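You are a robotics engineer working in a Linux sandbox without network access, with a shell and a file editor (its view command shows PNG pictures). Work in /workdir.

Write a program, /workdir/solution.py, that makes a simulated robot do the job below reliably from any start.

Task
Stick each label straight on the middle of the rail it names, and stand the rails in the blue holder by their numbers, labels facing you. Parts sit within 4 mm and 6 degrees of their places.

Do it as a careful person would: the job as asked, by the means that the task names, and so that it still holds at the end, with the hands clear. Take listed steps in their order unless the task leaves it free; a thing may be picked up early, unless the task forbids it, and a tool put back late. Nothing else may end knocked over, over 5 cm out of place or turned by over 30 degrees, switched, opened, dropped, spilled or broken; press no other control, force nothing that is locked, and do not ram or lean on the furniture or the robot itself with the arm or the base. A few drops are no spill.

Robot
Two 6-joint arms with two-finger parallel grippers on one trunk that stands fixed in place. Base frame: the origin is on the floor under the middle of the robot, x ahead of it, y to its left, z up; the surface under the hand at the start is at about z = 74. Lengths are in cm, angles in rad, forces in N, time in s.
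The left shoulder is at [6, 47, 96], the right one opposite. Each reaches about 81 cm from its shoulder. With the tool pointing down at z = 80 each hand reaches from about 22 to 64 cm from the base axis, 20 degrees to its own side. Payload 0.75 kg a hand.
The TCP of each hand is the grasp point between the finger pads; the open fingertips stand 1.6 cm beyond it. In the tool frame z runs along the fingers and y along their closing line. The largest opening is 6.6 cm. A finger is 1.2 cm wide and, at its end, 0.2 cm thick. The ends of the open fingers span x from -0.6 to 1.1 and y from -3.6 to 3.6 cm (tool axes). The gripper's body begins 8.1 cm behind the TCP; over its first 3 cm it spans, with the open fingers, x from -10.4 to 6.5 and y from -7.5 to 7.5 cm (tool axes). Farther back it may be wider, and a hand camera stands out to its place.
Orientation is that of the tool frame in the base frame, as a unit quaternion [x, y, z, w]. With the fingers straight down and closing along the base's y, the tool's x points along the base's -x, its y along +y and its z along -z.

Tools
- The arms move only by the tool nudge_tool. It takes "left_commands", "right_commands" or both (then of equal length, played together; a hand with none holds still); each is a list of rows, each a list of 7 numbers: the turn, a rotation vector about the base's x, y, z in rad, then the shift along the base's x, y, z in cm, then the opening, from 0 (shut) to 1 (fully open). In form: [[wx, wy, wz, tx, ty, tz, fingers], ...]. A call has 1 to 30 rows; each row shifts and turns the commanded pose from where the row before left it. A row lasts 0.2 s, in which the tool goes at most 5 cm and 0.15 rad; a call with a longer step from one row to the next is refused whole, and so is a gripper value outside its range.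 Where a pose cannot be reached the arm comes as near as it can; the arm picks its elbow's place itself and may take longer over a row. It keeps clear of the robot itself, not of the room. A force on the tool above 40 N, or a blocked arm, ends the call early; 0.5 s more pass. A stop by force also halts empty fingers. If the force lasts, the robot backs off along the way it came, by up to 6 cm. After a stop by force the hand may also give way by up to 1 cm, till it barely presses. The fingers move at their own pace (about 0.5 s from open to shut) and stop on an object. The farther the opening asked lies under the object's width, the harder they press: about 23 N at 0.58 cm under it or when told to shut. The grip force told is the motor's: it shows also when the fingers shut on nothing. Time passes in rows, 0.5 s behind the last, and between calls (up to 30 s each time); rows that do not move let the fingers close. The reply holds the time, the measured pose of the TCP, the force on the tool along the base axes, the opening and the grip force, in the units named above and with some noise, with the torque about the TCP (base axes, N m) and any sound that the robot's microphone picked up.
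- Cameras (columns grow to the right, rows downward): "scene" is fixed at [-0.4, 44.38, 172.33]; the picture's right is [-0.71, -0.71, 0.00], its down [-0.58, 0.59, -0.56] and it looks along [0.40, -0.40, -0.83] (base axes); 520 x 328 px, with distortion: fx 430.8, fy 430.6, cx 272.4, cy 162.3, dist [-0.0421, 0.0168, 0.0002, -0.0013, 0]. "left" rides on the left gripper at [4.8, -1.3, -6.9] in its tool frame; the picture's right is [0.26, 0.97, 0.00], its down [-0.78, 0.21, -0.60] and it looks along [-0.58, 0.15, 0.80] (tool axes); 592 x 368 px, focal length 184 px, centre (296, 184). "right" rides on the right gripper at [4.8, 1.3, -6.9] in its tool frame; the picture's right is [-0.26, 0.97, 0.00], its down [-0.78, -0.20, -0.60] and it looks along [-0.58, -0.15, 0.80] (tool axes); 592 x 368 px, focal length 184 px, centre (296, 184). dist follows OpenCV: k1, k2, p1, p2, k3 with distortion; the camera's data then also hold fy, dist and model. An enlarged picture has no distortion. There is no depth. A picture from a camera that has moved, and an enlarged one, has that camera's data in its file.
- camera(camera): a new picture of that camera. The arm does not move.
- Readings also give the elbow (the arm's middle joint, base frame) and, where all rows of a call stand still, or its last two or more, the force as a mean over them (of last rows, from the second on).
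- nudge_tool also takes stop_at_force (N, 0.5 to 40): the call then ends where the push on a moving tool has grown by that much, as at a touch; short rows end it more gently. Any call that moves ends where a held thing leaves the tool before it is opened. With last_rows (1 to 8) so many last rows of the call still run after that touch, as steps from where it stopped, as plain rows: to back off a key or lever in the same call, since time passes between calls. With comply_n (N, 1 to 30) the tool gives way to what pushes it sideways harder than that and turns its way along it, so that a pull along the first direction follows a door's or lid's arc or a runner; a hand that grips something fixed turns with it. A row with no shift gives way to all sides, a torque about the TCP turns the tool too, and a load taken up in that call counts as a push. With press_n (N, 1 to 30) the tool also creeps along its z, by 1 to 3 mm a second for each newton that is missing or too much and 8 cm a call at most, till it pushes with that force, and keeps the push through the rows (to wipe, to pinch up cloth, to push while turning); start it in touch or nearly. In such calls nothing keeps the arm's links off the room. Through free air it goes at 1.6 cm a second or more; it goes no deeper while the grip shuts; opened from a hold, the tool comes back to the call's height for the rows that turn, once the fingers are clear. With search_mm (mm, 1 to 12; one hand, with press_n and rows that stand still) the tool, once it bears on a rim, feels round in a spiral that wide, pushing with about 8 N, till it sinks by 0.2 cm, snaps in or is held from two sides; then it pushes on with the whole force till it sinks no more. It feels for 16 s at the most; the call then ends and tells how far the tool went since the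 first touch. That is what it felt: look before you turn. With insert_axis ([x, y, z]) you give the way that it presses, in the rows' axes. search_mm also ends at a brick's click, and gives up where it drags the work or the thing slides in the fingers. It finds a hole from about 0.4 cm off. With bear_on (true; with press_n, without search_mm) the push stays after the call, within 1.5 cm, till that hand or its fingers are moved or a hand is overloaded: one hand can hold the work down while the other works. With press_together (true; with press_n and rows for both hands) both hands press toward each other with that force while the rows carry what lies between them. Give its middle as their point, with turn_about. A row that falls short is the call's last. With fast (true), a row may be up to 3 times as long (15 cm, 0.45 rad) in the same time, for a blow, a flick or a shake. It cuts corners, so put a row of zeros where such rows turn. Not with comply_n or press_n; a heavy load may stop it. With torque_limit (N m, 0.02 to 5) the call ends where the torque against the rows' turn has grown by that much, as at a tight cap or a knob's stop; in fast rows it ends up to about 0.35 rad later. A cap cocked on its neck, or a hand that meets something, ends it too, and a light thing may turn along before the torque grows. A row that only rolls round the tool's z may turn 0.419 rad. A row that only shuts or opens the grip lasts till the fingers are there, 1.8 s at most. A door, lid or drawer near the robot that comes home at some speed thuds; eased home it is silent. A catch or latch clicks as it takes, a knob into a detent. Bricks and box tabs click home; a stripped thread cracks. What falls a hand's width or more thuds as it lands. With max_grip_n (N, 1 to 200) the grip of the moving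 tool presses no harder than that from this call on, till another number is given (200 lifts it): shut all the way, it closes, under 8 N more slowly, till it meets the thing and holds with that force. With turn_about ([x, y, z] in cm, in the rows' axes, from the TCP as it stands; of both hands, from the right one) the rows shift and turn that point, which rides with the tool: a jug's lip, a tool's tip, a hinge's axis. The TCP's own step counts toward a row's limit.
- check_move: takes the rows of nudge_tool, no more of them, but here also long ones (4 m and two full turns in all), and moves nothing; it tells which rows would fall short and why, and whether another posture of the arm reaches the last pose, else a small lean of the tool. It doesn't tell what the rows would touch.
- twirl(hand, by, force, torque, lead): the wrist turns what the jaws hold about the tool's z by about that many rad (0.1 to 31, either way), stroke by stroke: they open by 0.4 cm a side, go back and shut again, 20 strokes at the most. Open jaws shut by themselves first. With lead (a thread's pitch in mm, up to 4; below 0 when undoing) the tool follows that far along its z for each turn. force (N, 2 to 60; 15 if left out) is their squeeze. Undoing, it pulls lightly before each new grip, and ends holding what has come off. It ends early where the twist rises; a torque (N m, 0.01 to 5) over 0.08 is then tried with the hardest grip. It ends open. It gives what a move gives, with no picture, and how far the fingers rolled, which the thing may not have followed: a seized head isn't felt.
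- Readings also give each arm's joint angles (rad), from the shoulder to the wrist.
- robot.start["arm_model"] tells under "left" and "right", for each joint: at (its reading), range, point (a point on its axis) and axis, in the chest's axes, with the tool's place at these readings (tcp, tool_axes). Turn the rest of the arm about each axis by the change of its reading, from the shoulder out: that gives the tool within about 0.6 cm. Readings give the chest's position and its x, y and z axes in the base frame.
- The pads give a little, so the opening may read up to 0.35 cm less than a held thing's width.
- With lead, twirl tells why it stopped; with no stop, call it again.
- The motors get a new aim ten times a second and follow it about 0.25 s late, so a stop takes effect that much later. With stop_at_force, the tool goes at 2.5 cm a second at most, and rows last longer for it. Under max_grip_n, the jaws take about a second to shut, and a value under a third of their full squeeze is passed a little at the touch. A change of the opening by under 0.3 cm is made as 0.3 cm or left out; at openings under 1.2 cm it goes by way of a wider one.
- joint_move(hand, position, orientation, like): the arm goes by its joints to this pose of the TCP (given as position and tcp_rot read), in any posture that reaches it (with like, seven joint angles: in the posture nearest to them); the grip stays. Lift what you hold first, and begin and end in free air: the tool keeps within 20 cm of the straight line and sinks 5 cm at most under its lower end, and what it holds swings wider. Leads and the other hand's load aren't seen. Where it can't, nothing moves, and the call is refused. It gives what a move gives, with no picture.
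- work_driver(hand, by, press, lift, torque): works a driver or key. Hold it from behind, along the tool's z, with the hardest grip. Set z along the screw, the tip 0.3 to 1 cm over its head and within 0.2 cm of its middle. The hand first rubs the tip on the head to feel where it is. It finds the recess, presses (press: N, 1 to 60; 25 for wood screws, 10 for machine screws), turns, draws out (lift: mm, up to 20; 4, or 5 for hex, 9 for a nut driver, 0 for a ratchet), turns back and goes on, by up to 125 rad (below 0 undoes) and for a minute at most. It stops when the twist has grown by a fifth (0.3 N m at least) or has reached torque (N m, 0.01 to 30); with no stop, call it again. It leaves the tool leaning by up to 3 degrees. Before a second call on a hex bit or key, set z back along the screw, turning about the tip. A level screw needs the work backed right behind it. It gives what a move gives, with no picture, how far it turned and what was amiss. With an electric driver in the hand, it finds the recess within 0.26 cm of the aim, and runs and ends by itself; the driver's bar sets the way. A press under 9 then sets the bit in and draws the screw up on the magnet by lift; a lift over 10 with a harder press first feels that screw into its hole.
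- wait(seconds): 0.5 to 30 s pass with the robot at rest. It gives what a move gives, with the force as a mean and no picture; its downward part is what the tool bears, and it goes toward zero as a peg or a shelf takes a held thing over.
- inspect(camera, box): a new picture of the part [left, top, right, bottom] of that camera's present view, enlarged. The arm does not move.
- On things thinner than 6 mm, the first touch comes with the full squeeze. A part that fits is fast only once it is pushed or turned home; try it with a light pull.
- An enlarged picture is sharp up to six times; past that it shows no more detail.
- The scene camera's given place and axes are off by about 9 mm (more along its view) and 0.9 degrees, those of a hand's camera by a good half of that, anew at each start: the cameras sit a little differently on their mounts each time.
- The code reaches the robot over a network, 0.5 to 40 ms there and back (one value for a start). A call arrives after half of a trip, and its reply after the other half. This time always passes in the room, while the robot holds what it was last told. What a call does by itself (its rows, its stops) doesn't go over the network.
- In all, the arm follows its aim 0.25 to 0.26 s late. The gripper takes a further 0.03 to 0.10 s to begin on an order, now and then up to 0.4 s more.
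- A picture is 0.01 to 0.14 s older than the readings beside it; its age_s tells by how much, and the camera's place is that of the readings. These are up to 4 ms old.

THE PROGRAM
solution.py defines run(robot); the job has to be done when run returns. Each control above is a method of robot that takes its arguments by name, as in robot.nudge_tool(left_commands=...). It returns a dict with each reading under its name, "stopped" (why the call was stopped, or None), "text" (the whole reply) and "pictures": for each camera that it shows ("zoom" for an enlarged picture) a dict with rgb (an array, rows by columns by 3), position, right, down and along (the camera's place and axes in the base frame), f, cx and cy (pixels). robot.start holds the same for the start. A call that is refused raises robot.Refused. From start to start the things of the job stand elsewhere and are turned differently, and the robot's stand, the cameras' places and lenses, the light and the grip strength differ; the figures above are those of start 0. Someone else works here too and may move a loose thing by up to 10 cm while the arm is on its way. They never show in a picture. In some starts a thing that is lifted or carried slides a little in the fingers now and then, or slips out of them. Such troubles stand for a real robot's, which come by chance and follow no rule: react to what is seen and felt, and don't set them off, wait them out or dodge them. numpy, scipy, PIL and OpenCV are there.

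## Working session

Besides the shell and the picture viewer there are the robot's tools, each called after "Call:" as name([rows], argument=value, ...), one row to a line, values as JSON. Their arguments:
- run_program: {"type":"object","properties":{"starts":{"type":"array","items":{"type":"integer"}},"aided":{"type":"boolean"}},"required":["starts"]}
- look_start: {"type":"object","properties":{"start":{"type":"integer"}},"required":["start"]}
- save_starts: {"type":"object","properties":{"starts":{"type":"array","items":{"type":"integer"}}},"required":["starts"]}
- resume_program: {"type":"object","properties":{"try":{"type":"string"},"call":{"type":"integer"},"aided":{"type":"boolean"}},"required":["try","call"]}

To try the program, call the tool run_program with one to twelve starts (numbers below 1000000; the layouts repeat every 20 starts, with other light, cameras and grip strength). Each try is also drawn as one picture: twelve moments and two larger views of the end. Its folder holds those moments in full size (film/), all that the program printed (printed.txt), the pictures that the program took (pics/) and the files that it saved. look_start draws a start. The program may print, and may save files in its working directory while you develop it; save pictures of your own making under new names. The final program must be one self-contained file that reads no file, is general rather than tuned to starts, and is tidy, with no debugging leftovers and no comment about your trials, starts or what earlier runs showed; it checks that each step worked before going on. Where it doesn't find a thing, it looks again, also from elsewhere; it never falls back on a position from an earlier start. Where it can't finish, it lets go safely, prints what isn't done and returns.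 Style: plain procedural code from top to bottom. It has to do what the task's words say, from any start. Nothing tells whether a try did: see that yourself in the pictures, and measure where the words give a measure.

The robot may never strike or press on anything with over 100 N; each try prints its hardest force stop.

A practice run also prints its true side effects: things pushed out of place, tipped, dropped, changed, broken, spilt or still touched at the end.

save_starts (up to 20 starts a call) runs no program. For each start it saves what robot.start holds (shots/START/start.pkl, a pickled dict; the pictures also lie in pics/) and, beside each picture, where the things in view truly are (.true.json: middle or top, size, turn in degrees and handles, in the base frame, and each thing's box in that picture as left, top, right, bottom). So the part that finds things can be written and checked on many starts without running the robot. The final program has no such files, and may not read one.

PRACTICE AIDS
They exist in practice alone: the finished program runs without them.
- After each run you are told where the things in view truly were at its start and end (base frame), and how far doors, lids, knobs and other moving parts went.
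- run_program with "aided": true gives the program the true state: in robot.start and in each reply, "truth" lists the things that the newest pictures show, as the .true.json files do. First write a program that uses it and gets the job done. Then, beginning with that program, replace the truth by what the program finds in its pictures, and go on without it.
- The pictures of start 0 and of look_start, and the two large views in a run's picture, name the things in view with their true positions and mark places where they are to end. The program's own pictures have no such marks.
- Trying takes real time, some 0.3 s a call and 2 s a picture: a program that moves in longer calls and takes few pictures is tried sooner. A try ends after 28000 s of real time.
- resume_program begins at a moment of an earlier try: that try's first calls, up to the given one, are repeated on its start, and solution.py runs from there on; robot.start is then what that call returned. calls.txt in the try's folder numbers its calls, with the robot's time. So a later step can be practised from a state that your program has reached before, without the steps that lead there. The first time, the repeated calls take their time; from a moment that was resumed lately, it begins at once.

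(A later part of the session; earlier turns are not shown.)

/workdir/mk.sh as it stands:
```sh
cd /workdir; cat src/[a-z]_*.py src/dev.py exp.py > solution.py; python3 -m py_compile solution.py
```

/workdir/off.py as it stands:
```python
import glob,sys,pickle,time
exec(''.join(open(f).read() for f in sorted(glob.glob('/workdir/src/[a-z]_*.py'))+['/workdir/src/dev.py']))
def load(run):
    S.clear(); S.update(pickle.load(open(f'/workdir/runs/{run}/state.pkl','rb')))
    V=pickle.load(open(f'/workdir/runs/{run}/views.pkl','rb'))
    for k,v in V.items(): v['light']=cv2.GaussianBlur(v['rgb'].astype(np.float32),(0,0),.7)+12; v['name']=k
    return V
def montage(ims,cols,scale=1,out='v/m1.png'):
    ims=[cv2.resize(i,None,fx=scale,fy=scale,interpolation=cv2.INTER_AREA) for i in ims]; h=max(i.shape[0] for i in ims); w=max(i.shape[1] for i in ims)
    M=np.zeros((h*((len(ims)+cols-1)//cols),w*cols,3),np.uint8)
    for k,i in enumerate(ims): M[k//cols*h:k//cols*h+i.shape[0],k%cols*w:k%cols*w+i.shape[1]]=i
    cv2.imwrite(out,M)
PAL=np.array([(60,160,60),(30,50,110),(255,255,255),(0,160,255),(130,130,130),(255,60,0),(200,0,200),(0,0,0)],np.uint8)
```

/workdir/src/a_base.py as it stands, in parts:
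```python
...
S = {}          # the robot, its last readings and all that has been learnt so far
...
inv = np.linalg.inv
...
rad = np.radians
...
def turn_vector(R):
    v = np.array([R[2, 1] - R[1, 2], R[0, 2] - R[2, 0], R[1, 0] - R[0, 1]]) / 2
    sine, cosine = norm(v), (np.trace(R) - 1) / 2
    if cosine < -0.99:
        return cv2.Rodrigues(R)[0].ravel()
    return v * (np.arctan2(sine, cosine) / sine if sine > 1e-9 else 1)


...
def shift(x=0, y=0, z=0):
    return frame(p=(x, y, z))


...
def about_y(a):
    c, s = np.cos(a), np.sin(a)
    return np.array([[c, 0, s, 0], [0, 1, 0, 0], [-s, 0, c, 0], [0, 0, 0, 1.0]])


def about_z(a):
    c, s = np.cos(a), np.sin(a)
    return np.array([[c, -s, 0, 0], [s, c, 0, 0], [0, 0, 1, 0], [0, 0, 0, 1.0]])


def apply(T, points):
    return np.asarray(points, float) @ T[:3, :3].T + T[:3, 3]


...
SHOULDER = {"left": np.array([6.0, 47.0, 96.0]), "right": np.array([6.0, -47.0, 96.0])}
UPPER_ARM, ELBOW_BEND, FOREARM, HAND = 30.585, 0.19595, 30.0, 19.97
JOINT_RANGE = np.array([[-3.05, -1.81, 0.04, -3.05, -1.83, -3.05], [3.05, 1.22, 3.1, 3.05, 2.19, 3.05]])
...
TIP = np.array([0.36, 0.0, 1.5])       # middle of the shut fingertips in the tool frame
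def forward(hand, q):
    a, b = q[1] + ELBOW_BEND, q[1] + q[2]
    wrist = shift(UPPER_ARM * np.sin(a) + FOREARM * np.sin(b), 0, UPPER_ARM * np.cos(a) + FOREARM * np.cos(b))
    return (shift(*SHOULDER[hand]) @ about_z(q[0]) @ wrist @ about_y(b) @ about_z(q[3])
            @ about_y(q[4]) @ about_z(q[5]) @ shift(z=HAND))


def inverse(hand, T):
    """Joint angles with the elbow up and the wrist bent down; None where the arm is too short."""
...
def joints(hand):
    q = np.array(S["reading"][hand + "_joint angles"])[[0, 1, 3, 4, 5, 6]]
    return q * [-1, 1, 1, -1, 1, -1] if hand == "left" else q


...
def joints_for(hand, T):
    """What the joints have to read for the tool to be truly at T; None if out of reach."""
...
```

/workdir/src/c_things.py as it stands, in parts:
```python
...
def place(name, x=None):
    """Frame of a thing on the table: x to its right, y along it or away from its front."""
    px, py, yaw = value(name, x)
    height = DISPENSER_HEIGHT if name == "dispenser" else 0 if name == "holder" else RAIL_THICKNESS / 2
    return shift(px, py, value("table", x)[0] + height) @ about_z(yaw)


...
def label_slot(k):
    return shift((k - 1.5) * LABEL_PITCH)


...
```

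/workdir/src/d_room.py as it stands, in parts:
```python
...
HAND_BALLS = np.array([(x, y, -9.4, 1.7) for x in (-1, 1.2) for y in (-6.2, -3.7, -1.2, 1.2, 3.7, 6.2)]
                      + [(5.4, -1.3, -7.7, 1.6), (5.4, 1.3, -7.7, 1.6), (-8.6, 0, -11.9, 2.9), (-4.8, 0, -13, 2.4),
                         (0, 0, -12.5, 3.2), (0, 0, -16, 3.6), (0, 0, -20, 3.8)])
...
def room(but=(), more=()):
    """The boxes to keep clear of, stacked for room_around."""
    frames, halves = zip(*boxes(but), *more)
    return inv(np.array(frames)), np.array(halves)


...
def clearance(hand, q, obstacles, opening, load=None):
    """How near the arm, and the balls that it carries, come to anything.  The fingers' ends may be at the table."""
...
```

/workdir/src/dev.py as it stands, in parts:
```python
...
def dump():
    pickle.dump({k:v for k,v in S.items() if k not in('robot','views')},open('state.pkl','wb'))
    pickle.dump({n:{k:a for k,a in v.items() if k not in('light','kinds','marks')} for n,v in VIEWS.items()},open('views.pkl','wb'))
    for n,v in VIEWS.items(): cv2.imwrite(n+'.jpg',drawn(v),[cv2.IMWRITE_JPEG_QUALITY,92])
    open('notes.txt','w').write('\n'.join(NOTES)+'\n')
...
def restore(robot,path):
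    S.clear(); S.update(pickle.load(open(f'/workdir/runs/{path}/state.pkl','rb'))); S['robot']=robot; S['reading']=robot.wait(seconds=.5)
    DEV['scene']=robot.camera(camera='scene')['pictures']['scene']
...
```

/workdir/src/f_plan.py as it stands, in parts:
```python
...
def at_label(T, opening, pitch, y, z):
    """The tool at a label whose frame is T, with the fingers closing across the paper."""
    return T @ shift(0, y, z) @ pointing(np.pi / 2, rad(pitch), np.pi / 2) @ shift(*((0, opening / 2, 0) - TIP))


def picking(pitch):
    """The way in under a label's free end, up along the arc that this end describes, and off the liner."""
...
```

View /workdir/v/m1.png

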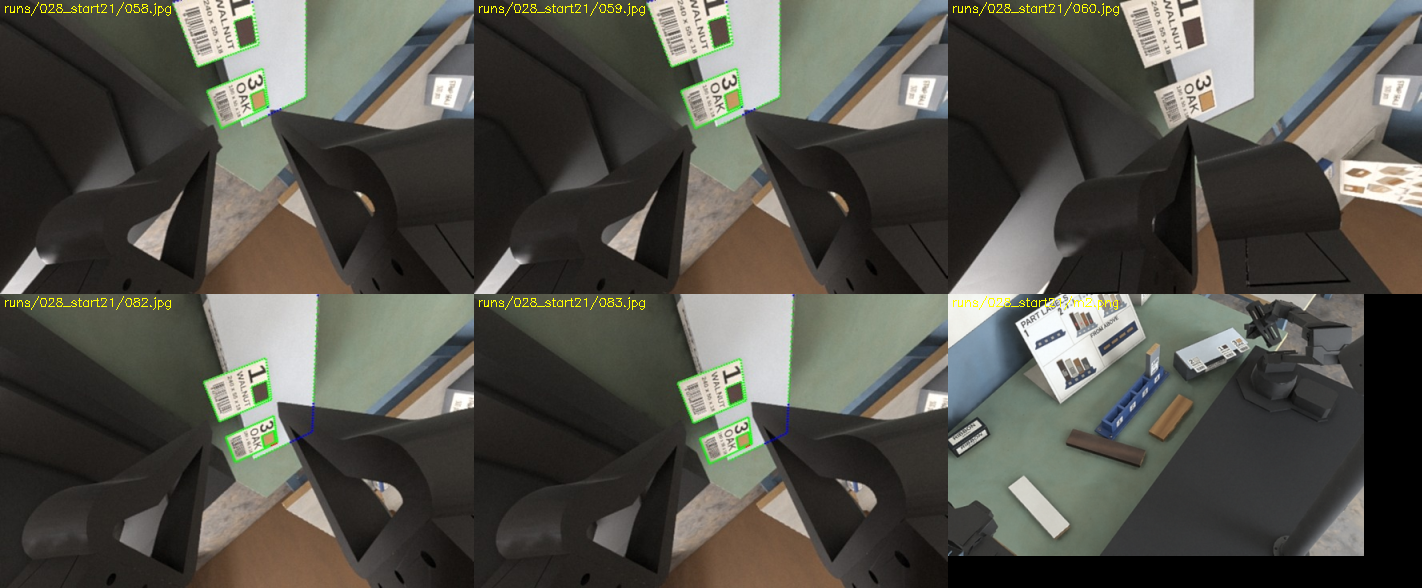

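```bash
cd /workdir && awk '$2>88 && $2<96' runs/028_start21/calls.txt; cat > exp.py <<'E'
def check(T):
    q=joints_for('right',T)
    if q is None: return None,'no ik'
    A,B=forward('right',joints('right')),forward('right',q)
    r=S['robot'].check_move(right_commands=[[float(v) for v in np.r_[turn_vector(B[:3,:3]@A[:3,:3].T),B[:3,3]-A[:3,3],0.6]]])
    return q,r
def run(robot):
    restore(robot,'028_start21')
    first=True
    for k in (3,2,1):
      T=place('dispenser')@label_slot(k)
      for skew in (0,20,-20):
        for pitch in (55,65,72,76,80):
            row=picking(pitch)[0][1]
            tip=shift(*(TIP-(0,row[0]/2,0)))
            G=at_label(T,*row)@tip@about_y(rad(skew))@inv(tip)
            q,r=check(G)
            if q is None: print(k,skew,pitch,r); continue
            if first: print({a:b for a,b in r.items() if a not in('pictures','truth')}); first=False
            print(k,skew,pitch,q.round(2),round(clearance('right',q,room(['dispenser']),row[0]),1),r['text'].replace('\n',' ')[:150])
E
bash mk.sh
```

```text
54 89.8 s nudge_tool
55 89.8 s camera
56 91.9 s nudge_tool
```

Call:
resume_program(try="028_start21", call=55)

```text
start 21: the program ran to its end; ended at 91 s after 44 calls; force stops 0; side effects: none; picture: runs/032_start21/film.png
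truly, at the start (base frame, cm): walnut rail middle [38.5, -2.7, 74.9], turned -75.0 degrees; walnut rail label middle [25.1, -53.8, 81.6], turned -116.0 degrees; white rail middle [42.3, 23.5, 74.9], turned 79.0 degrees; white rail label middle [30.2, -43.0, 81.6], turned -116.0 degrees; oak rail middle [32.8, 8.7, 74.9], turned -95.0 degrees; oak rail label middle [22.5, -59.2, 81.6], turned -116.0 degrees; grey rail middle [26.2, -26.7, 74.9], turned -3.0 degrees; grey rail label middle [27.6, -48.4, 81.6], turned -116.0 degrees; labelling leaflet middle [67.6, -30.3, 87.3], turned -98.0 degrees; part label dispenser middle [30.1, -52.9, 77.7], turned -116.0 degrees
truly, at the end (base frame, cm): walnut rail middle [38.5, -2.7, 74.9], turned -75.0 degrees; walnut rail label middle [25.1, -53.8, 81.6], turned -116.0 degrees; white rail middle [42.3, 23.5, 74.9], turned 79.0 degrees; white rail label middle [30.2, -43.0, 81.6], turned -116.0 degrees; oak rail middle [32.8, 8.7, 74.9], turned -95.0 degrees; oak rail label middle [22.5, -59.2, 81.6], turned -116.0 degrees; grey rail middle [26.2, -26.7, 74.9], turned -3.0 degrees; grey rail label middle [27.6, -48.4, 81.6], turned -116.0 degrees; part label dispenser middle [30.1, -52.9, 77.7], turned -116.0 degrees
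st pose 
2 -20 55 [ 0.49 -0.2   2.97 -1.17  0.74 -2.56] -0.5 right hand would fall short: row 1 (row 1: joint 6 at its end (1 is at the shoulder); short by 6.5 cm and 0.332 rad; no clear posture reaches the last
2 -20 65 [ 0.28 -0.24  2.88 -0.94  0.67 -3.04] 1.0 right hand would fall short: row 1 (row 1: the arm would meet the robot's body; short by 3.9 cm and 0.192 rad; no clear posture reaches the last pose 
2 -20 72 [ 0.16 -0.21  2.8  -0.76  0.67  2.92] 1.8 right hand would fall short: row 1 (row 1: the arm would meet the robot's body; short by 2.0 cm and 0.087 rad; no clear posture reaches the last pose 
2 -20 76 [ 0.09 -0.17  2.74 -0.67  0.68  2.76] 2.0 every row is in reach
2 -20 80 [ 0.05 -0.14  2.69 -0.58  0.71  2.63] 2.2 every row is in reach
1 0 55 [ 0.47 -0.33  3.01 -1.4   0.47 -2.45] 0.8 right hand would fall short: row 1 (row 1: joint 6 at its end (1 is at the shoulder); short by 4.5 cm and 0.262 rad; no clear posture reaches the last
1 0 65 [ 0.22 -0.35  2.91 -0.81  0.35  3.04] 2.2 right hand would fall short: row 1 (row 1: the arm would meet the robot's body; short by 2.2 cm and 0.105 rad; no clear posture reaches the last pose 
1 0 72 [ 0.09 -0.3   2.82 -0.39  0.39  2.52] 3.0 every row is in reach
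1 0 76 [ 0.03 -0.26  2.75 -0.23  0.44  2.31] 3.3 every row is in reach
1 0 80 [-0.01 -0.21  2.71 -0.12  0.49  2.17] 3.6 every row is in reach
1 20 55 no ik
1 20 65 [-0.42 -0.36  2.99  1.4   0.33  0.28] 0.7 right hand would fall short: row 1 (row 1: the arm would meet the robot's body; short by 3.3 cm and 0.209 rad; no clear posture reaches the last pose 
1 20 72 [-0.43 -0.29  2.89  1.02  0.4   0.68] 2.1 right hand would fall short: row 1 (row 1: the arm would meet the robot's body; short by 1.4 cm and 0.087 rad; no clear posture reaches the last pose 
1 20 76 [-0.43 -0.24  2.82  0.88  0.46  0.84] 2.4 every row is in reach
1 20 80 [-0.44 -0.2   2.77  0.78  0.51  0.94] 2.6 every row is in reach
1 -20 55 [ 0.71 -0.05  2.8  -0.98  0.83 -2.54] 1.4 right hand would fall short: row 1 (row 1: joint 6 at its end (1 is at the shoulder); short by 8.7 cm and 0.454 rad; no clear posture reaches the last
1 -20 65 [ 0.53 -0.1   2.73 -0.8   0.77 -2.94] 3.1 right hand would fall short: row 1 (row 1: joint 6 at its end (1 is at the shoulder); short by 5.1 cm and 0.244 rad; another posture of the arm reache
1 -20 72 no ik
1 -20 76 [ 0.33 -0.06  2.61 -0.57  0.78  2.9 ] 4.0 every row is in reach
1 -20 80 [ 0.29 -0.04  2.57 -0.5   0.8   2.78] 4.4 every row is in reach
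```

```bash
cd /workdir && cut -c1-260 runs/032_start21/printed.txt
```

```text
{'stopped': None, 'text': "right hand would fall short: row 1 (row 1: the arm would meet the robot's body; short by 8.5 cm and 0.367 rad; no clear posture reaches the last pose from here)", 'right hand would fall short': "row 1 (row 1: the arm would meet the r
3 0 55 [-1.1  -0.46  3.08  1.56  0.34 -0.48] -1.2 right hand would fall short: row 1 (row 1: the arm would meet the robot's body; short by 8.5 cm and 0.367 rad; no clear posture reaches the last pose 
3 0 65 [-0.89 -0.44  2.96  0.71  0.28  0.55] -0.5 right hand would fall short: row 1 (row 1: the arm would meet the robot's body; short by 7.4 cm and 0.279 rad; no clear posture reaches the last pose 
3 0 72 [-0.79 -0.36  2.86  0.32  0.36  1.02] -0.4 right hand would fall short: row 1 (row 1: the arm would meet the robot's body; short by 5.3 cm and 0.209 rad; no clear posture reaches the last pose 
3 0 76 [-0.74 -0.3   2.79  0.2   0.42  1.17] -0.3 right hand would fall short: row 1 (row 1: the arm would meet the robot's body; short by 2.0 cm and 0.07 rad; no clear posture reaches the last pose f
3 0 80 [-0.72 -0.25  2.74  0.13  0.48  1.26] -0.2 right hand would fall short: row 1 (row 1: the arm would meet the robot's body; short by 0.5 cm and 0.017 rad; no clear posture reaches the last pose 
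3 20 55 [-1.51 -0.11  2.9   1.15  0.78 -0.55] -1.0 right hand would fall short: row 1 (row 1: the arm would meet the robot's body; short by 8.9 cm and 0.489 rad; no clear posture reaches the last pose 
3 20 65 [-1.31 -0.16  2.82  0.95  0.71 -0.11] -0.7 right hand would fall short: row 1 (row 1: the arm would meet the robot's body; short by 7.8 cm and 0.401 rad; no clear posture reaches the last pose 
3 20 72 [-1.19 -0.14  2.74  0.78  0.71  0.2 ] -0.5 right hand would fall short: row 1 (row 1: the arm would meet the robot's body; short by 4.7 cm and 0.209 rad; no clear posture reaches the last pose 
3 20 76 [-1.12 -0.11  2.69  0.69  0.72  0.36] -0.5 right hand would fall short: row 1 (row 1: the arm would meet the robot's body; short by 1.1 cm and 0.052 rad; no clear posture reaches the last pose 
3 20 80 [-1.07 -0.08  2.65  0.61  0.74  0.49] -0.4 right hand would fall short: row 1 (row 1: the arm would meet the robot's body; short by 0.9 cm and 0.035 rad; no clear posture reaches the last pose 
3 -20 55 [-0.02 -0.36  3.1  -1.56  0.56 -2.66] -1.6 right hand would fall short: row 1 (row 1: the arm would meet the robot's body; short by 8.2 cm and 0.332 rad; no clear posture reaches the last pose 
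3 -20 65 [-0.16 -0.36  2.98 -1.13  0.49  3.01] -0.6 right hand would fall short: row 1 (row 1: the arm would meet the robot's body; short by 7.1 cm and 0.279 rad; no clear posture reaches the last pose 
3 -20 72 [-0.23 -0.3   2.88 -0.88  0.52  2.67] -0.4 right hand would fall short: row 1 (row 1: the arm would meet the robot's body; short by 5.6 cm and 0.209 rad; no clear posture reaches the last pose 
3 -20 76 [-0.26 -0.25  2.81 -0.76  0.55  2.52] -0.2 right hand would fall short: row 1 (row 1: the arm would meet the robot's body; short by 3.1 cm and 0.122 rad; no clear posture reaches the last pose 
3 -20 80 [-0.27 -0.2   2.76 -0.67  0.59  2.4 ] -0.0 right hand would fall short: row 1 (row 1: the arm would meet the robot's body; short by 1.5 cm and 0.052 rad; no clear posture reaches the last pose 
2 0 55 no ik
2 0 65 [-0.28 -0.48  2.98 -0.3   0.21  2.08] -0.1 right hand would fall short: row 1 (row 1: the arm would meet the robot's body; short by 4.7 cm and 0.227 rad; no clear posture reaches the last pose 
2 0 72 [-0.32 -0.39  2.88 -0.09  0.34  1.84] 1.3 right hand would fall short: row 1 (row 1: the arm would meet the robot's body; short by 3.2 cm and 0.157 rad; no clear posture reaches the last pose 
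2 0 76 [-0.34 -0.32  2.81 -0.03  0.41  1.77] 1.5 right hand would fall short: row 1 (row 1: the arm would meet the robot's body; short by 1.6 cm and 0.07 rad; no clear posture reaches the last pose f
2 0 80 [-0.35 -0.27  2.76 -0.01  0.48  1.74] 1.7 every row is in reach
2 20 55 [-1.17 -0.26  3.05  1.44  0.66 -0.51] -1.7 right hand would fall short: row 1 (row 1: the arm would meet the robot's body; short by 6.3 cm and 0.436 rad; no clear posture reaches the last pose 
2 20 65 [-0.97 -0.29  2.94  1.13  0.58  0.05] 0.0 right hand would fall short: row 1 (row 1: the arm would meet the robot's body; short by 5.6 cm and 0.332 rad; no clear posture reaches the last pose 
2 20 72 [-0.87 -0.25  2.85  0.91  0.58  0.39] 0.5 right hand would fall short: row 1 (row 1: the arm would meet the robot's body; short by 4.3 cm and 0.244 rad; no clear posture reaches the last pose 
2 20 76 [-0.82 -0.21  2.78  0.8   0.61  0.55] 0.7 right hand would fall short: row 1 (row 1: the arm would meet the robot's body; short by 2.9 cm and 0.157 rad; no clear posture reaches the last pose 
2 20 80 [-0.79 -0.17  2.74  0.71  0.64  0.68] 0.9 right hand would fall short: row 1 (row 1: the arm would meet the robot's body; short by 1.7 cm and 0.087 rad; no clear posture reaches the last pose 
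2 -20 55 [ 0.49 -0.2   2.97 -1.17  0.74 -2.56] -0.5 right hand would fall short: row 1 (row 1: joint 6 at its end (1 is at the shoulder); short by 6.5 cm and 0.332 rad; no clear posture reaches the last
2 -20 65 [ 0.28 -0.24  2.88 -0.94  0.67 -3.04] 1.0 right hand would fall short: row 1 (row 1: the arm would meet the robot's body; short by 3.9 cm and 0.192 rad; no clear posture reaches the last pose 
2 -20 72 [ 0.16 -0.21  2.8  -0.76  0.67  2.92] 1.8 right hand would fall short: row 1 (row 1: the arm would meet the robot's body; short by 2.0 cm and 0.087 rad; no clear posture reaches the last pose 
2 -20 76 [ 0.09 -0.17  2.74 -0.67  0.68  2.76] 2.0 every row is in reach
2 -20 80 [ 0.05 -0.14  2.69 -0.58  0.71  2.63] 2.2 every row is in reach
1 0 55 [ 0.47 -0.33  3.01 -1.4   0.47 -2.45] 0.8 right hand would fall short: row 1 (row 1: joint 6 at its end (1 is at the shoulder); short by 4.5 cm and 0.262 rad; no clear posture reaches the last
1 0 65 [ 0.22 -0.35  2.91 -0.81  0.35  3.04] 2.2 right hand would fall short: row 1 (row 1: the arm would meet the robot's body; short by 2.2 cm and 0.105 rad; no clear posture reaches the last pose 
1 0 72 [ 0.09 -0.3   2.82 -0.39  0.39  2.52] 3.0 every row is in reach
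1 0 76 [ 0.03 -0.26  2.75 -0.23  0.44  2.31] 3.3 every row is in reach
1 0 80 [-0.01 -0.21  2.71 -0.12  0.49  2.17] 3.6 every row is in reach
1 20 55 no ik
1 20 65 [-0.42 -0.36  2.99  1.4   0.33  0.28] 0.7 right hand would fall short: row 1 (row 1: the arm would meet the robot's body; short by 3.3 cm and 0.209 rad; no clear posture reaches the last pose 
1 20 72 [-0.43 -0.29  2.89  1.02  0.4   0.68] 2.1 right hand would fall short: row 1 (row 1: the arm would meet the robot's body; short by 1.4 cm and 0.087 rad; no clear posture reaches the last pose 
1 20 76 [-0.43 -0.24  2.82  0.88  0.46  0.84] 2.4 every row is in reach
1 20 80 [-0.44 -0.2   2.77  0.78  0.51  0.94] 2.6 every row is in reach
1 -20 55 [ 0.71 -0.05  2.8  -0.98  0.83 -2.54] 1.4 right hand would fall short: row 1 (row 1: joint 6 at its end (1 is at the shoulder); short by 8.7 cm and 0.454 rad; no clear posture reaches the last
1 -20 65 [ 0.53 -0.1   2.73 -0.8   0.77 -2.94] 3.1 right hand would fall short: row 1 (row 1: joint 6 at its end (1 is at the shoulder); short by 5.1 cm and 0.244 rad; another posture of the arm reache
1 -20 72 no ik
1 -20 76 [ 0.33 -0.06  2.61 -0.57  0.78  2.9 ] 4.0 every row is in reach
1 -20 80 [ 0.29 -0.04  2.57 -0.5   0.8   2.78] 4.4 every row is in reach
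```

```bash
cd /workdir && cat > exp.py <<'E'
import json,re,glob
def check(T):
    q=inverse('right',T)
    if q is None or (q<JOINT_RANGE[0]).any() or (q>JOINT_RANGE[1]).any(): return q,'  - '
    qa=inverse('right',shift(3,0,10)@T)
    P=[forward('right',a) for a in np.linspace(joints('right'),qa,7)]+[T]
    r=S['robot'].check_move(right_commands=[[float(v) for v in np.r_[turn_vector(B[:3,:3]@A[:3,:3].T),B[:3,3]-A[:3,3],S['grip']['right']]] for A,B in zip(P,P[1:])])
    m=re.findall(r'row (\d+): ([^;]*); short by ([\d.]+)',r['text'])
    DATA.append((q,r['text']))
    return q,(' ok ' if 'every row' in r['text'] else f"{float(m[-1][2]):3.1f}{'b' if 'body' in m[-1][1] else 'j'}" if m else ' ?? ')
DATA=[]
def run(robot):
    restore(robot,'028_start21')
    for n in range(20):
        L={}
        for f in glob.glob(f'/workdir/shots/{n}/pics/*.true.json'):
            for t in json.load(open(f)):
                if 'rail label' in t['name']: L[t['name']]=t
        for t in sorted(L.values(),key=lambda t:t['centre'][0]):
            if np.hypot(t['centre'][0]-6,t['centre'][1]+47)>27: continue
            T=shift(*t['centre'])@about_z(rad(t['yaw'])); out=[]
            for flip in (0,1):
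                for pitch in (65,70,75,80,85):
                    row=picking(pitch)[0][1]; G=at_label(T,*row)
                    if flip:
                        m=shift(TIP[0],0,0); G=G@m@about_z(np.pi)@inv(m)
                    out.append(check(G)[1])
                out.append('|')
            print(n,t['centre'][:2],t['yaw'],*out)
    pickle.dump(DATA,open('data.pkl','wb'))
E
bash mk.sh
```

```text
(no output)
```

Call:
resume_program(try="028_start21", call=55)

```text
start 21: the program crashed; ended at 91 s after 2 calls; force stops 0; side effects: none; picture: runs/033_start21/film.png
truly, at the start (base frame, cm): walnut rail middle [38.5, -2.7, 74.9], turned -75.0 degrees; walnut rail label middle [25.1, -53.8, 81.6], turned -116.0 degrees; white rail middle [42.3, 23.5, 74.9], turned 79.0 degrees; white rail label middle [30.2, -43.0, 81.6], turned -116.0 degrees; oak rail middle [32.8, 8.7, 74.9], turned -95.0 degrees; oak rail label middle [22.5, -59.2, 81.6], turned -116.0 degrees; grey rail middle [26.2, -26.7, 74.9], turned -3.0 degrees; grey rail label middle [27.6, -48.4, 81.6], turned -116.0 degrees; labelling leaflet middle [67.6, -30.3, 87.3], turned -98.0 degrees; part label dispenser middle [30.1, -52.9, 77.7], turned -116.0 degrees
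truly, at the end (base frame, cm): walnut rail middle [38.5, -2.7, 74.9], turned -75.0 degrees; walnut rail label middle [25.1, -53.8, 81.6], turned -116.0 degrees; white rail middle [42.3, 23.5, 74.9], turned 79.0 degrees; white rail label middle [30.2, -43.0, 81.6], turned -116.0 degrees; oak rail middle [32.8, 8.7, 74.9], turned -95.0 degrees; oak rail label middle [22.5, -59.2, 81.6], turned -116.0 degrees; grey rail middle [26.2, -26.7, 74.9], turned -3.0 degrees; grey rail label middle [27.6, -48.4, 81.6], turned -116.0 degrees; part label dispenser middle [30.1, -52.9, 77.7], turned -116.0 degrees
Traceback (most recent call last):
  File "solution.py", line 1615, in run
    if 'rail label' in t['name']: L[t['name']]=t
                       ~^^^^^^^^
TypeError: string indices must be integers, not 'str'
```

```bash
cd /workdir && cut -c1-160 runs/033_start21/printed.txt; python3 - <<'E'
import json,glob
for n in range(20):
    L={}
    for f in glob.glob(f'/workdir/shots/{n}/pics/*.true.json'):
        for t in json.load(open(f)): L[t['name']]=t
    d=L.get('part label dispenser'); print(n,d and (d['centre'][:2],d['yaw']),sum('rail label' in k for k in L),end='; ')
E
```

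```text
Traceback (most recent call last):
  File "solution.py", line 1615, in run
    if 'rail label' in t['name']: L[t['name']]=t
                       ~^^^^^^^^
TypeError: string indices must be integers, not 'str'Traceback (most recent call last):
  File "<stdin>", line 5, in <module>
TypeError: string indices must be integers, not 'str'
```

```bash
cd /workdir && sed -i "s/for t in json.load(open(f)):/for t in json.load(open(f))['things']:/" exp.py && bash mk.sh;  python3 - <<'E'
import json,glob
for n in range(20):
    L={}
    for f in glob.glob(f'/workdir/shots/{n}/pics/*.true.json'):
        for t in json.load(open(f))['things']: L[t['name']]=t
    d=L.get('part label dispenser'); print(n,d and (d['centre'][:2],d['yaw']),sum('rail label' in k for k in L),end='; ')
E
```

```text
0 ([35.8, -39.0], -115.0) 4; 1 ([30.1, -52.9], -116.0) 4; 2 None 4; 3 ([38.3, -41.9], -67.0) 4; 4 ([35.3, -47.9], -96.0) 4; 5 None 4; 6 None 4; 7 None 4; 8 None 4; 9 ([31.7, -57.3], -107.0) 4; 10 ([34.5, -46.0], -103.0) 4; 11 ([32.8, -54.5], -56.0) 4; 12 None 4; 13 None 4; 14 None 4; 15 ([57.3, -42.7], -85.0) 4; 16 None 4; 17 None 4; 18 ([48.2, -53.6], -97.0) 4; 19 None 4; 
```

Call:
resume_program(try="028_start21", call=55)

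```text
start 21: the program ran to its end; ended at 92 s after 265 calls; force stops 0; side effects: none; picture: runs/034_start21/film.png
truly, at the start (base frame, cm): walnut rail middle [38.5, -2.7, 74.9], turned -75.0 degrees; walnut rail label middle [25.1, -53.8, 81.6], turned -116.0 degrees; white rail middle [42.3, 23.5, 74.9], turned 79.0 degrees; white rail label middle [30.2, -43.0, 81.6], turned -116.0 degrees; oak rail middle [32.8, 8.7, 74.9], turned -95.0 degrees; oak rail label middle [22.5, -59.2, 81.6], turned -116.0 degrees; grey rail middle [26.2, -26.7, 74.9], turned -3.0 degrees; grey rail label middle [27.6, -48.4, 81.6], turned -116.0 degrees; labelling leaflet middle [67.6, -30.3, 87.3], turned -98.0 degrees; part label dispenser middle [30.1, -52.9, 77.7], turned -116.0 degrees
truly, at the end (base frame, cm): walnut rail middle [38.5, -2.7, 74.9], turned -75.0 degrees; walnut rail label middle [25.1, -53.8, 81.6], turned -116.0 degrees; white rail middle [42.3, 23.5, 74.9], turned 79.0 degrees; white rail label middle [30.2, -43.0, 81.6], turned -116.0 degrees; oak rail middle [32.8, 8.7, 74.9], turned -95.0 degrees; oak rail label middle [22.5, -59.2, 81.6], turned -116.0 degrees; grey rail middle [26.2, -26.7, 74.9], turned -3.0 degrees; grey rail label middle [27.6, -48.4, 81.6], turned -116.0 degrees; part label dispenser middle [30.1, -52.9, 77.7], turned -116.0 degrees
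0 [28.2, -45.5] -115.0 1.3j  ok   ok   ok   ok  |  ok   ok   ok   ok   ok  |
0 [30.7, -40.0] -115.0 4.8j   -   ok   ok   ok  |  ok   ok   ok   ok   ok  |
1 [22.5, -59.2] -116.0 4.5b 3.1b 1.0b 0.6b 0.4b | 4.2b 2.9b 1.1b  ok   ok  |
1 [25.1, -53.8] -116.0 4.5b 3.2b 1.5b  ok   ok  | 3.9b 2.4b 0.6b  ok   ok  |
1 [27.6, -48.4] -116.0   -   ok   ok   ok   ok  | 0.5b  ok   ok   ok   ok  |
1 [30.2, -43.0] -116.0 3.0j  ok   ok   ok   ok  |  ok   ok   ok   ok   ok  |
4 [30.2, -56.4] -96.0  ok   ok   ok   ok   ok  |  ok   ok   ok   ok   ok  |
4 [30.9, -50.4] -96.0  ok   ok   ok   ok   ok  |  ok   ok   ok   ok   ok  |
4 [31.5, -44.4] -96.0  ok   ok   ok   ok   ok  |  ok   ok   ok   ok   ok  |
5 [28.5, -35.3] -83.0  ok   ok   ok   ok   ok  |  ok   ok   ok   ok   ok  |
5 [29.2, -41.3] -83.0  ok   ok   ok   ok   ok  |  ok   ok   ok   ok   ok  |
5 [29.9, -47.3] -83.0  ok   ok   ok   ok   ok  |  ok   ok   ok   ok   ok  |
5 [30.6, -53.2] -83.0  ok   ok   ok   ok   ok  |  ok   ok   ok   ok   ok  |
6 [28.5, -40.8] -85.0 0.6b  ok   ok   ok   ok  |  ok   ok   ok   ok   ok  |
6 [29.1, -46.8] -85.0 0.4b  ok   ok   ok   ok  |  ok   ok   ok   ok   ok  |
6 [29.6, -52.8] -85.0  ok   ok   ok   ok   ok  |  ok   ok   ok   ok   ok  |
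6 [30.2, -58.8] -85.0  ok   ok   ok   ok   ok  |   -   ok   ok   ok   ok  |
9 [25.1, -64.7] -107.0  ok   ok   ok   ok   ok  |   -   ok   ok   ok   ok  |
9 [26.9, -59.0] -107.0  ok   ok   ok   ok   ok  |  ok   ok   ok   ok   ok  |
9 [28.6, -53.3] -107.0 1.0b  ok   ok   ok   ok  | 0.3b  ok   ok   ok   ok  |
9 [30.4, -47.5] -107.0  ok   ok   ok   ok   ok  |  ok   ok   ok   ok   ok  |
10 [28.4, -53.8] -103.0 0.6b  ok   ok   ok   ok  | 0.5b  ok   ok   ok   ok  |
10 [29.7, -48.0] -103.0  ok   ok   ok   ok   ok  |  ok   ok   ok   ok   ok  |
10 [31.1, -42.2] -103.0   -   ok   ok   ok   ok  |  ok   ok   ok   ok   ok  |
11 [24.3, -49.3] -56.0 2.8b 1.8b  ok   ok   ok  | 5.9j 2.4b 1.0b  ok   ok  |
11 [27.7, -54.3] -56.0  ok   ok   ok   ok   ok  | 10.5j 4.7j   -   ok   ok  |
19 [32.6, -47.0] -65.0  ok   ok   ok   ok   ok  |   -   ok   ok   ok   ok  |
```

```bash
cd /workdir && cut -c1-160 runs/034_start21/printed.txt
```

```text
0 [28.2, -45.5] -115.0 1.3j  ok   ok   ok   ok  |  ok   ok   ok   ok   ok  |
0 [30.7, -40.0] -115.0 4.8j   -   ok   ok   ok  |  ok   ok   ok   ok   ok  |
1 [22.5, -59.2] -116.0 4.5b 3.1b 1.0b 0.6b 0.4b | 4.2b 2.9b 1.1b  ok   ok  |
1 [25.1, -53.8] -116.0 4.5b 3.2b 1.5b  ok   ok  | 3.9b 2.4b 0.6b  ok   ok  |
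1 [27.6, -48.4] -116.0   -   ok   ok   ok   ok  | 0.5b  ok   ok   ok   ok  |
1 [30.2, -43.0] -116.0 3.0j  ok   ok   ok   ok  |  ok   ok   ok   ok   ok  |
4 [30.2, -56.4] -96.0  ok   ok   ok   ok   ok  |  ok   ok   ok   ok   ok  |
4 [30.9, -50.4] -96.0  ok   ok   ok   ok   ok  |  ok   ok   ok   ok   ok  |
4 [31.5, -44.4] -96.0  ok   ok   ok   ok   ok  |  ok   ok   ok   ok   ok  |
5 [28.5, -35.3] -83.0  ok   ok   ok   ok   ok  |  ok   ok   ok   ok   ok  |
5 [29.2, -41.3] -83.0  ok   ok   ok   ok   ok  |  ok   ok   ok   ok   ok  |
5 [29.9, -47.3] -83.0  ok   ok   ok   ok   ok  |  ok   ok   ok   ok   ok  |
5 [30.6, -53.2] -83.0  ok   ok   ok   ok   ok  |  ok   ok   ok   ok   ok  |
6 [28.5, -40.8] -85.0 0.6b  ok   ok   ok   ok  |  ok   ok   ok   ok   ok  |
6 [29.1, -46.8] -85.0 0.4b  ok   ok   ok   ok  |  ok   ok   ok   ok   ok  |
6 [29.6, -52.8] -85.0  ok   ok   ok   ok   ok  |  ok   ok   ok   ok   ok  |
6 [30.2, -58.8] -85.0  ok   ok   ok   ok   ok  |   -   ok   ok   ok   ok  |
9 [25.1, -64.7] -107.0  ok   ok   ok   ok   ok  |   -   ok   ok   ok   ok  |
9 [26.9, -59.0] -107.0  ok   ok   ok   ok   ok  |  ok   ok   ok   ok   ok  |
9 [28.6, -53.3] -107.0 1.0b  ok   ok   ok   ok  | 0.3b  ok   ok   ok   ok  |
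9 [30.4, -47.5] -107.0  ok   ok   ok   ok   ok  |  ok   ok   ok   ok   ok  |
10 [28.4, -53.8] -103.0 0.6b  ok   ok   ok   ok  | 0.5b  ok   ok   ok   ok  |
10 [29.7, -48.0] -103.0  ok   ok   ok   ok   ok  |  ok   ok   ok   ok   ok  |
10 [31.1, -42.2] -103.0   -   ok   ok   ok   ok  |  ok   ok   ok   ok   ok  |
11 [24.3, -49.3] -56.0 2.8b 1.8b  ok   ok   ok  | 5.9j 2.4b 1.0b  ok   ok  |
11 [27.7, -54.3] -56.0  ok   ok   ok   ok   ok  | 10.5j 4.7j   -   ok   ok  |
19 [32.6, -47.0] -65.0  ok   ok   ok   ok   ok  |   -   ok   ok   ok   ok  |
```

```bash
cd /workdir && cat > an26.py <<'E'
from off import *
import re
load('028_start21'); S['x'][S['index']['right']]=0
D=pickle.load(open('runs/034_start21/data.pkl','rb')); R=[]
for q,t in D:
    m=re.findall(r'row (\d+): ([^;]*); short by ([\d.]+)',t)
    if m and 'body' not in m[-1][1]: continue
    s=float(m[-1][2]) if m else 0
    T=forward('right',q); w=apply(T,(0,0,-HAND))
    if s or q[2]>2.78: R.append((q[2],s,q,np.hypot(*(w-SHOULDER['right'])[:2]),w[2]))
for a,s,q,r,z in sorted(R,key=lambda r:r[0]): print(s,q.round(2),round(r,1),round(z,1))
E
python3 an26.py
```

```text
0.4 [-0.68 -0.18  2.68  0.04  0.55  1.32] 18.4 102.5
0.6 [-0.7  -0.24  2.74  0.09  0.47  1.24] 16.6 102.5
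0 [ 0.36 -0.24  2.78 -0.63  0.43 -0.22] 15.5 101.8
0 [-0.11 -0.24  2.79  0.3   0.27  1.06] 15.5 101.8
0 [-0.53 -0.2   2.79  0.85  0.23 -2.8 ] 15.7 101.1
0 [ 0.08 -0.25  2.79 -0.38  0.29 -0.91] 15.4 101.8
0 [ 0.33 -0.25  2.79 -0.27  0.27 -1.11] 15.4 101.8
0 [-0.48 -0.2   2.79  0.92  0.3  -3.02] 15.6 101.1
0 [-0.07 -0.25  2.79  0.25  0.27 -1.98] 15.3 101.8
0 [ 0.28 -0.25  2.79 -0.21  0.26  1.93] 15.3 101.8
0 [ 0.7  -0.21  2.79 -0.91  0.3   3.  ] 15.5 101.1
0 [ 0.04 -0.25  2.79 -0.33  0.28  2.14] 15.2 101.8
0 [ 0.27 -0.21  2.8  -0.82  0.21 -0.42] 15.4 101.1
0 [ 0.4  -0.26  2.8  -0.38  0.29 -0.92] 15.0 101.8
0 [ 0.33 -0.26  2.8  -0.62  0.42  2.89] 15.0 101.8
0 [-0.42 -0.3   2.8   0.44  0.54  0.19] 14.7 102.3
0 [ 0.22 -0.22  2.8  -0.78  0.2   2.64] 15.1 101.1
0 [-0.23 -0.27  2.81 -0.09  0.26 -1.43] 14.8 101.8
0 [-0.36 -0.27  2.81  0.18  0.26  1.28] 14.8 101.8
1.0 [-0.74 -0.3   2.81  0.19  0.39  1.12] 14.6 102.3
0 [ 0.35 -0.27  2.81 -0.33  0.28  2.14] 14.8 101.8
0 [-0.28 -0.27  2.81 -0.02  0.25  1.6 ] 14.8 101.8
0 [-0.31 -0.27  2.81  0.11  0.26 -1.76] 14.8 101.8
1.1 [-0.69 -0.31  2.81  0.16  0.39 -1.95] 14.4 102.3
0 [-0.06 -0.28  2.81  0.2   0.26  1.24] 14.6 101.8
0 [-0.5  -0.23  2.82  0.91  0.3   0.13] 14.7 101.1
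0.6 [-0.27 -0.32  2.82 -0.13  0.39 -1.27] 14.2 102.3
0 [-0.01 -0.28  2.82  0.13  0.26 -1.8 ] 14.5 101.8
1.5 [-0.32 -0.32  2.82 -0.09  0.39  1.79] 14.1 102.3
1.0 [-0.4  -0.32  2.82  0.43  0.54 -2.92] 14.1 102.3
0 [ 0.21 -0.24  2.82 -0.89  0.27 -0.24] 14.5 101.1
0 [ 0.19 -0.29  2.82 -0.58  0.38 -0.4 ] 14.3 101.8
0 [-0.18 -0.25  2.83  0.27  0.13  1.24] 14.4 101.1
0 [-0.13 -0.25  2.83  0.1   0.12 -1.7 ] 14.4 101.1
0 [-0.46 -0.25  2.83  0.9   0.29 -2.96] 14.3 101.1
0 [ 0.16 -0.25  2.84 -0.86  0.25  2.84] 14.2 101.1
0 [ 0.47 -0.26  2.84 -0.91  0.44  0.15] 14.1 101.1
0 [ 0.15 -0.31  2.84 -0.56  0.37  2.68] 13.8 101.8
0 [-0.72 -0.26  2.84  0.84  0.23  0.36] 14.0 101.1
1.8 [-0.58 -0.32  2.85  0.63  0.56 -0.13] 13.6 101.8
0 [-0.67 -0.27  2.85  0.8   0.22 -2.7 ] 13.7 101.1
0 [ 0.13 -0.28  2.86 -0.78  0.21 -0.47] 13.4 101.1
0 [-0.15 -0.28  2.86  0.68  0.18  0.65] 13.4 101.1
0 [ 0.36 -0.28  2.86 -0.63  0.17 -0.72] 13.3 101.1
0 [-0.1  -0.29  2.87  0.59  0.16 -2.35] 13.2 101.1
2.4 [-0.56 -0.34  2.87  0.63  0.56  3.03] 12.9 101.8
0 [ 0.31 -0.29  2.87 -0.53  0.16  2.27] 13.2 101.1
0 [ 0.08 -0.29  2.87 -0.72  0.19  2.57] 13.2 101.1
0 [ 0.45 -0.3   2.87 -0.77  0.21 -0.48] 13.0 101.1
2.8 [-0.73 -0.3   2.88  0.8   0.61 -0.43] 12.9 101.1
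0.6 [ 0.39 -0.31  2.88 -0.71  0.2   2.55] 12.8 101.1
0.6 [-0.38 -0.31  2.88  0.44  0.15  0.99] 12.7 101.1
0.3 [-0.22 -0.31  2.88 -0.23  0.14 -1.27] 12.7 101.1
1.0 [-0.28 -0.31  2.88 -0.06  0.13  1.64] 12.7 101.1
0.5 [-0.32 -0.31  2.88  0.3   0.14 -1.95] 12.6 101.1
0.5 [ 0.29 -0.31  2.88 -0.9   0.37 -0.01] 12.6 101.1
3.1 [-0.79 -0.37  2.89  0.38  0.32  0.89] 12.2 101.8
0.4 [-0.09 -0.32  2.89  0.49  0.16  0.93] 12.4 101.1
0 [-0.03 -0.32  2.89  0.35  0.15 -2.02] 12.3 101.1
2.9 [-0.74 -0.38  2.89  0.32  0.31 -2.15] 12.0 101.8
2.4 [-0.23 -0.39  2.9  -0.26  0.3  -1.11] 11.8 101.8
3.2 [-0.29 -0.4   2.9  -0.19  0.29  1.91] 11.7 101.8
4.5 [-0.86 -0.42  2.96  0.72  0.26  0.5 ] 10.3 101.1
4.2 [-0.8  -0.43  2.97  0.64  0.24 -2.51] 10.0 101.1
3.9 [-0.18 -0.44  2.97 -0.54  0.22 -0.79] 9.7 101.1
4.5 [-0.25 -0.45  2.98 -0.42  0.21  2.17] 9.6 101.1
```

```bash
cd /workdir && cat >> an26.py <<'E'
print()
R=[]
for q,t in D:
    m=re.findall(r'row (\d+): ([^;]*); short by ([\d.]+)',t)
    if m and 'body' not in m[-1][1]: continue
    s=float(m[-1][2]) if m else 0
    T=forward('right',q); P=apply(T,HAND_BALLS[:12,:3]); d=np.hypot(*(P-SHOULDER['right'])[:,:2].T)-1.7; k=d.argmin()
    R.append((d[k],s,P[k,2],q[2],P[k,0]))
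for r in sorted(R)[:45]: print(np.round(r,2))
E
python3 an26.py | tail -45
```

```text
[ 6.57  4.5  88.91  2.98 13.79]
[ 6.64  3.9  88.91  2.97 14.01]
[ 6.89  4.2  88.91  2.97 12.38]
[ 7.04  4.5  88.91  2.96 12.15]
[ 7.64  3.2  89.75  2.9  14.75]
[ 7.7   2.4  89.75  2.9  14.98]
[ 7.92  2.9  89.75  2.89 13.34]
[ 8.07  3.1  89.75  2.89 13.12]
[ 9.08  1.5  90.53  2.82 16.05]
[ 9.13  0.6  90.53  2.82 16.27]
[ 9.25  0.5  88.91  2.88 16.51]
[ 9.33  1.1  90.53  2.81 14.64]
[ 9.41  0.   88.91  2.89 17.1 ]
[ 9.45  0.4  88.91  2.89 17.15]
[ 9.45  1.   90.53  2.81 14.41]
[ 9.5   2.4  89.75  2.87 14.54]
[ 9.69  0.6  88.91  2.88 16.74]
[ 9.73  0.5  88.91  2.88 17.09]
[ 9.75  0.   89.75  2.84 17.25]
[ 9.75  0.6  88.91  2.88 16.97]
[ 9.77  2.8  88.91  2.88 13.94]
[ 9.83  0.3  88.91  2.88 16.95]
[ 9.83  0.   88.91  2.87 16.69]
[ 9.86  1.   88.91  2.88 16.8 ]
[ 9.97  1.   90.53  2.82 15.74]
[10.    1.8  89.75  2.85 14.83]
[10.07  0.   89.75  2.82 17.48]
[10.08  0.   88.91  2.87 17.77]
[10.17  0.   91.04  2.75 17.04]
[10.19  0.   88.91  2.87 17.53]
[10.2   0.   88.91  2.87 17.9 ]
[10.22  0.   88.91  2.86 17.89]
[10.22  0.   91.04  2.75 17.26]
[10.26  0.   88.91  2.86 17.47]
[10.3   0.   88.91  2.86 17.96]
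[10.4   0.   91.04  2.74 15.63]
[10.44  0.   91.04  2.78 16.65]
[10.45  0.   90.53  2.8  16.03]
[10.49  0.   89.75  2.82 18.17]
[10.52  0.6  91.04  2.74 15.4 ]
[10.52  0.   89.75  2.81 18.22]
[10.54  0.   88.91  2.85 15.89]
[10.72  0.   88.91  2.84 15.74]
[10.74  0.   89.75  2.81 17.81]
[10.76  0.   88.91  2.84 17.04]
```

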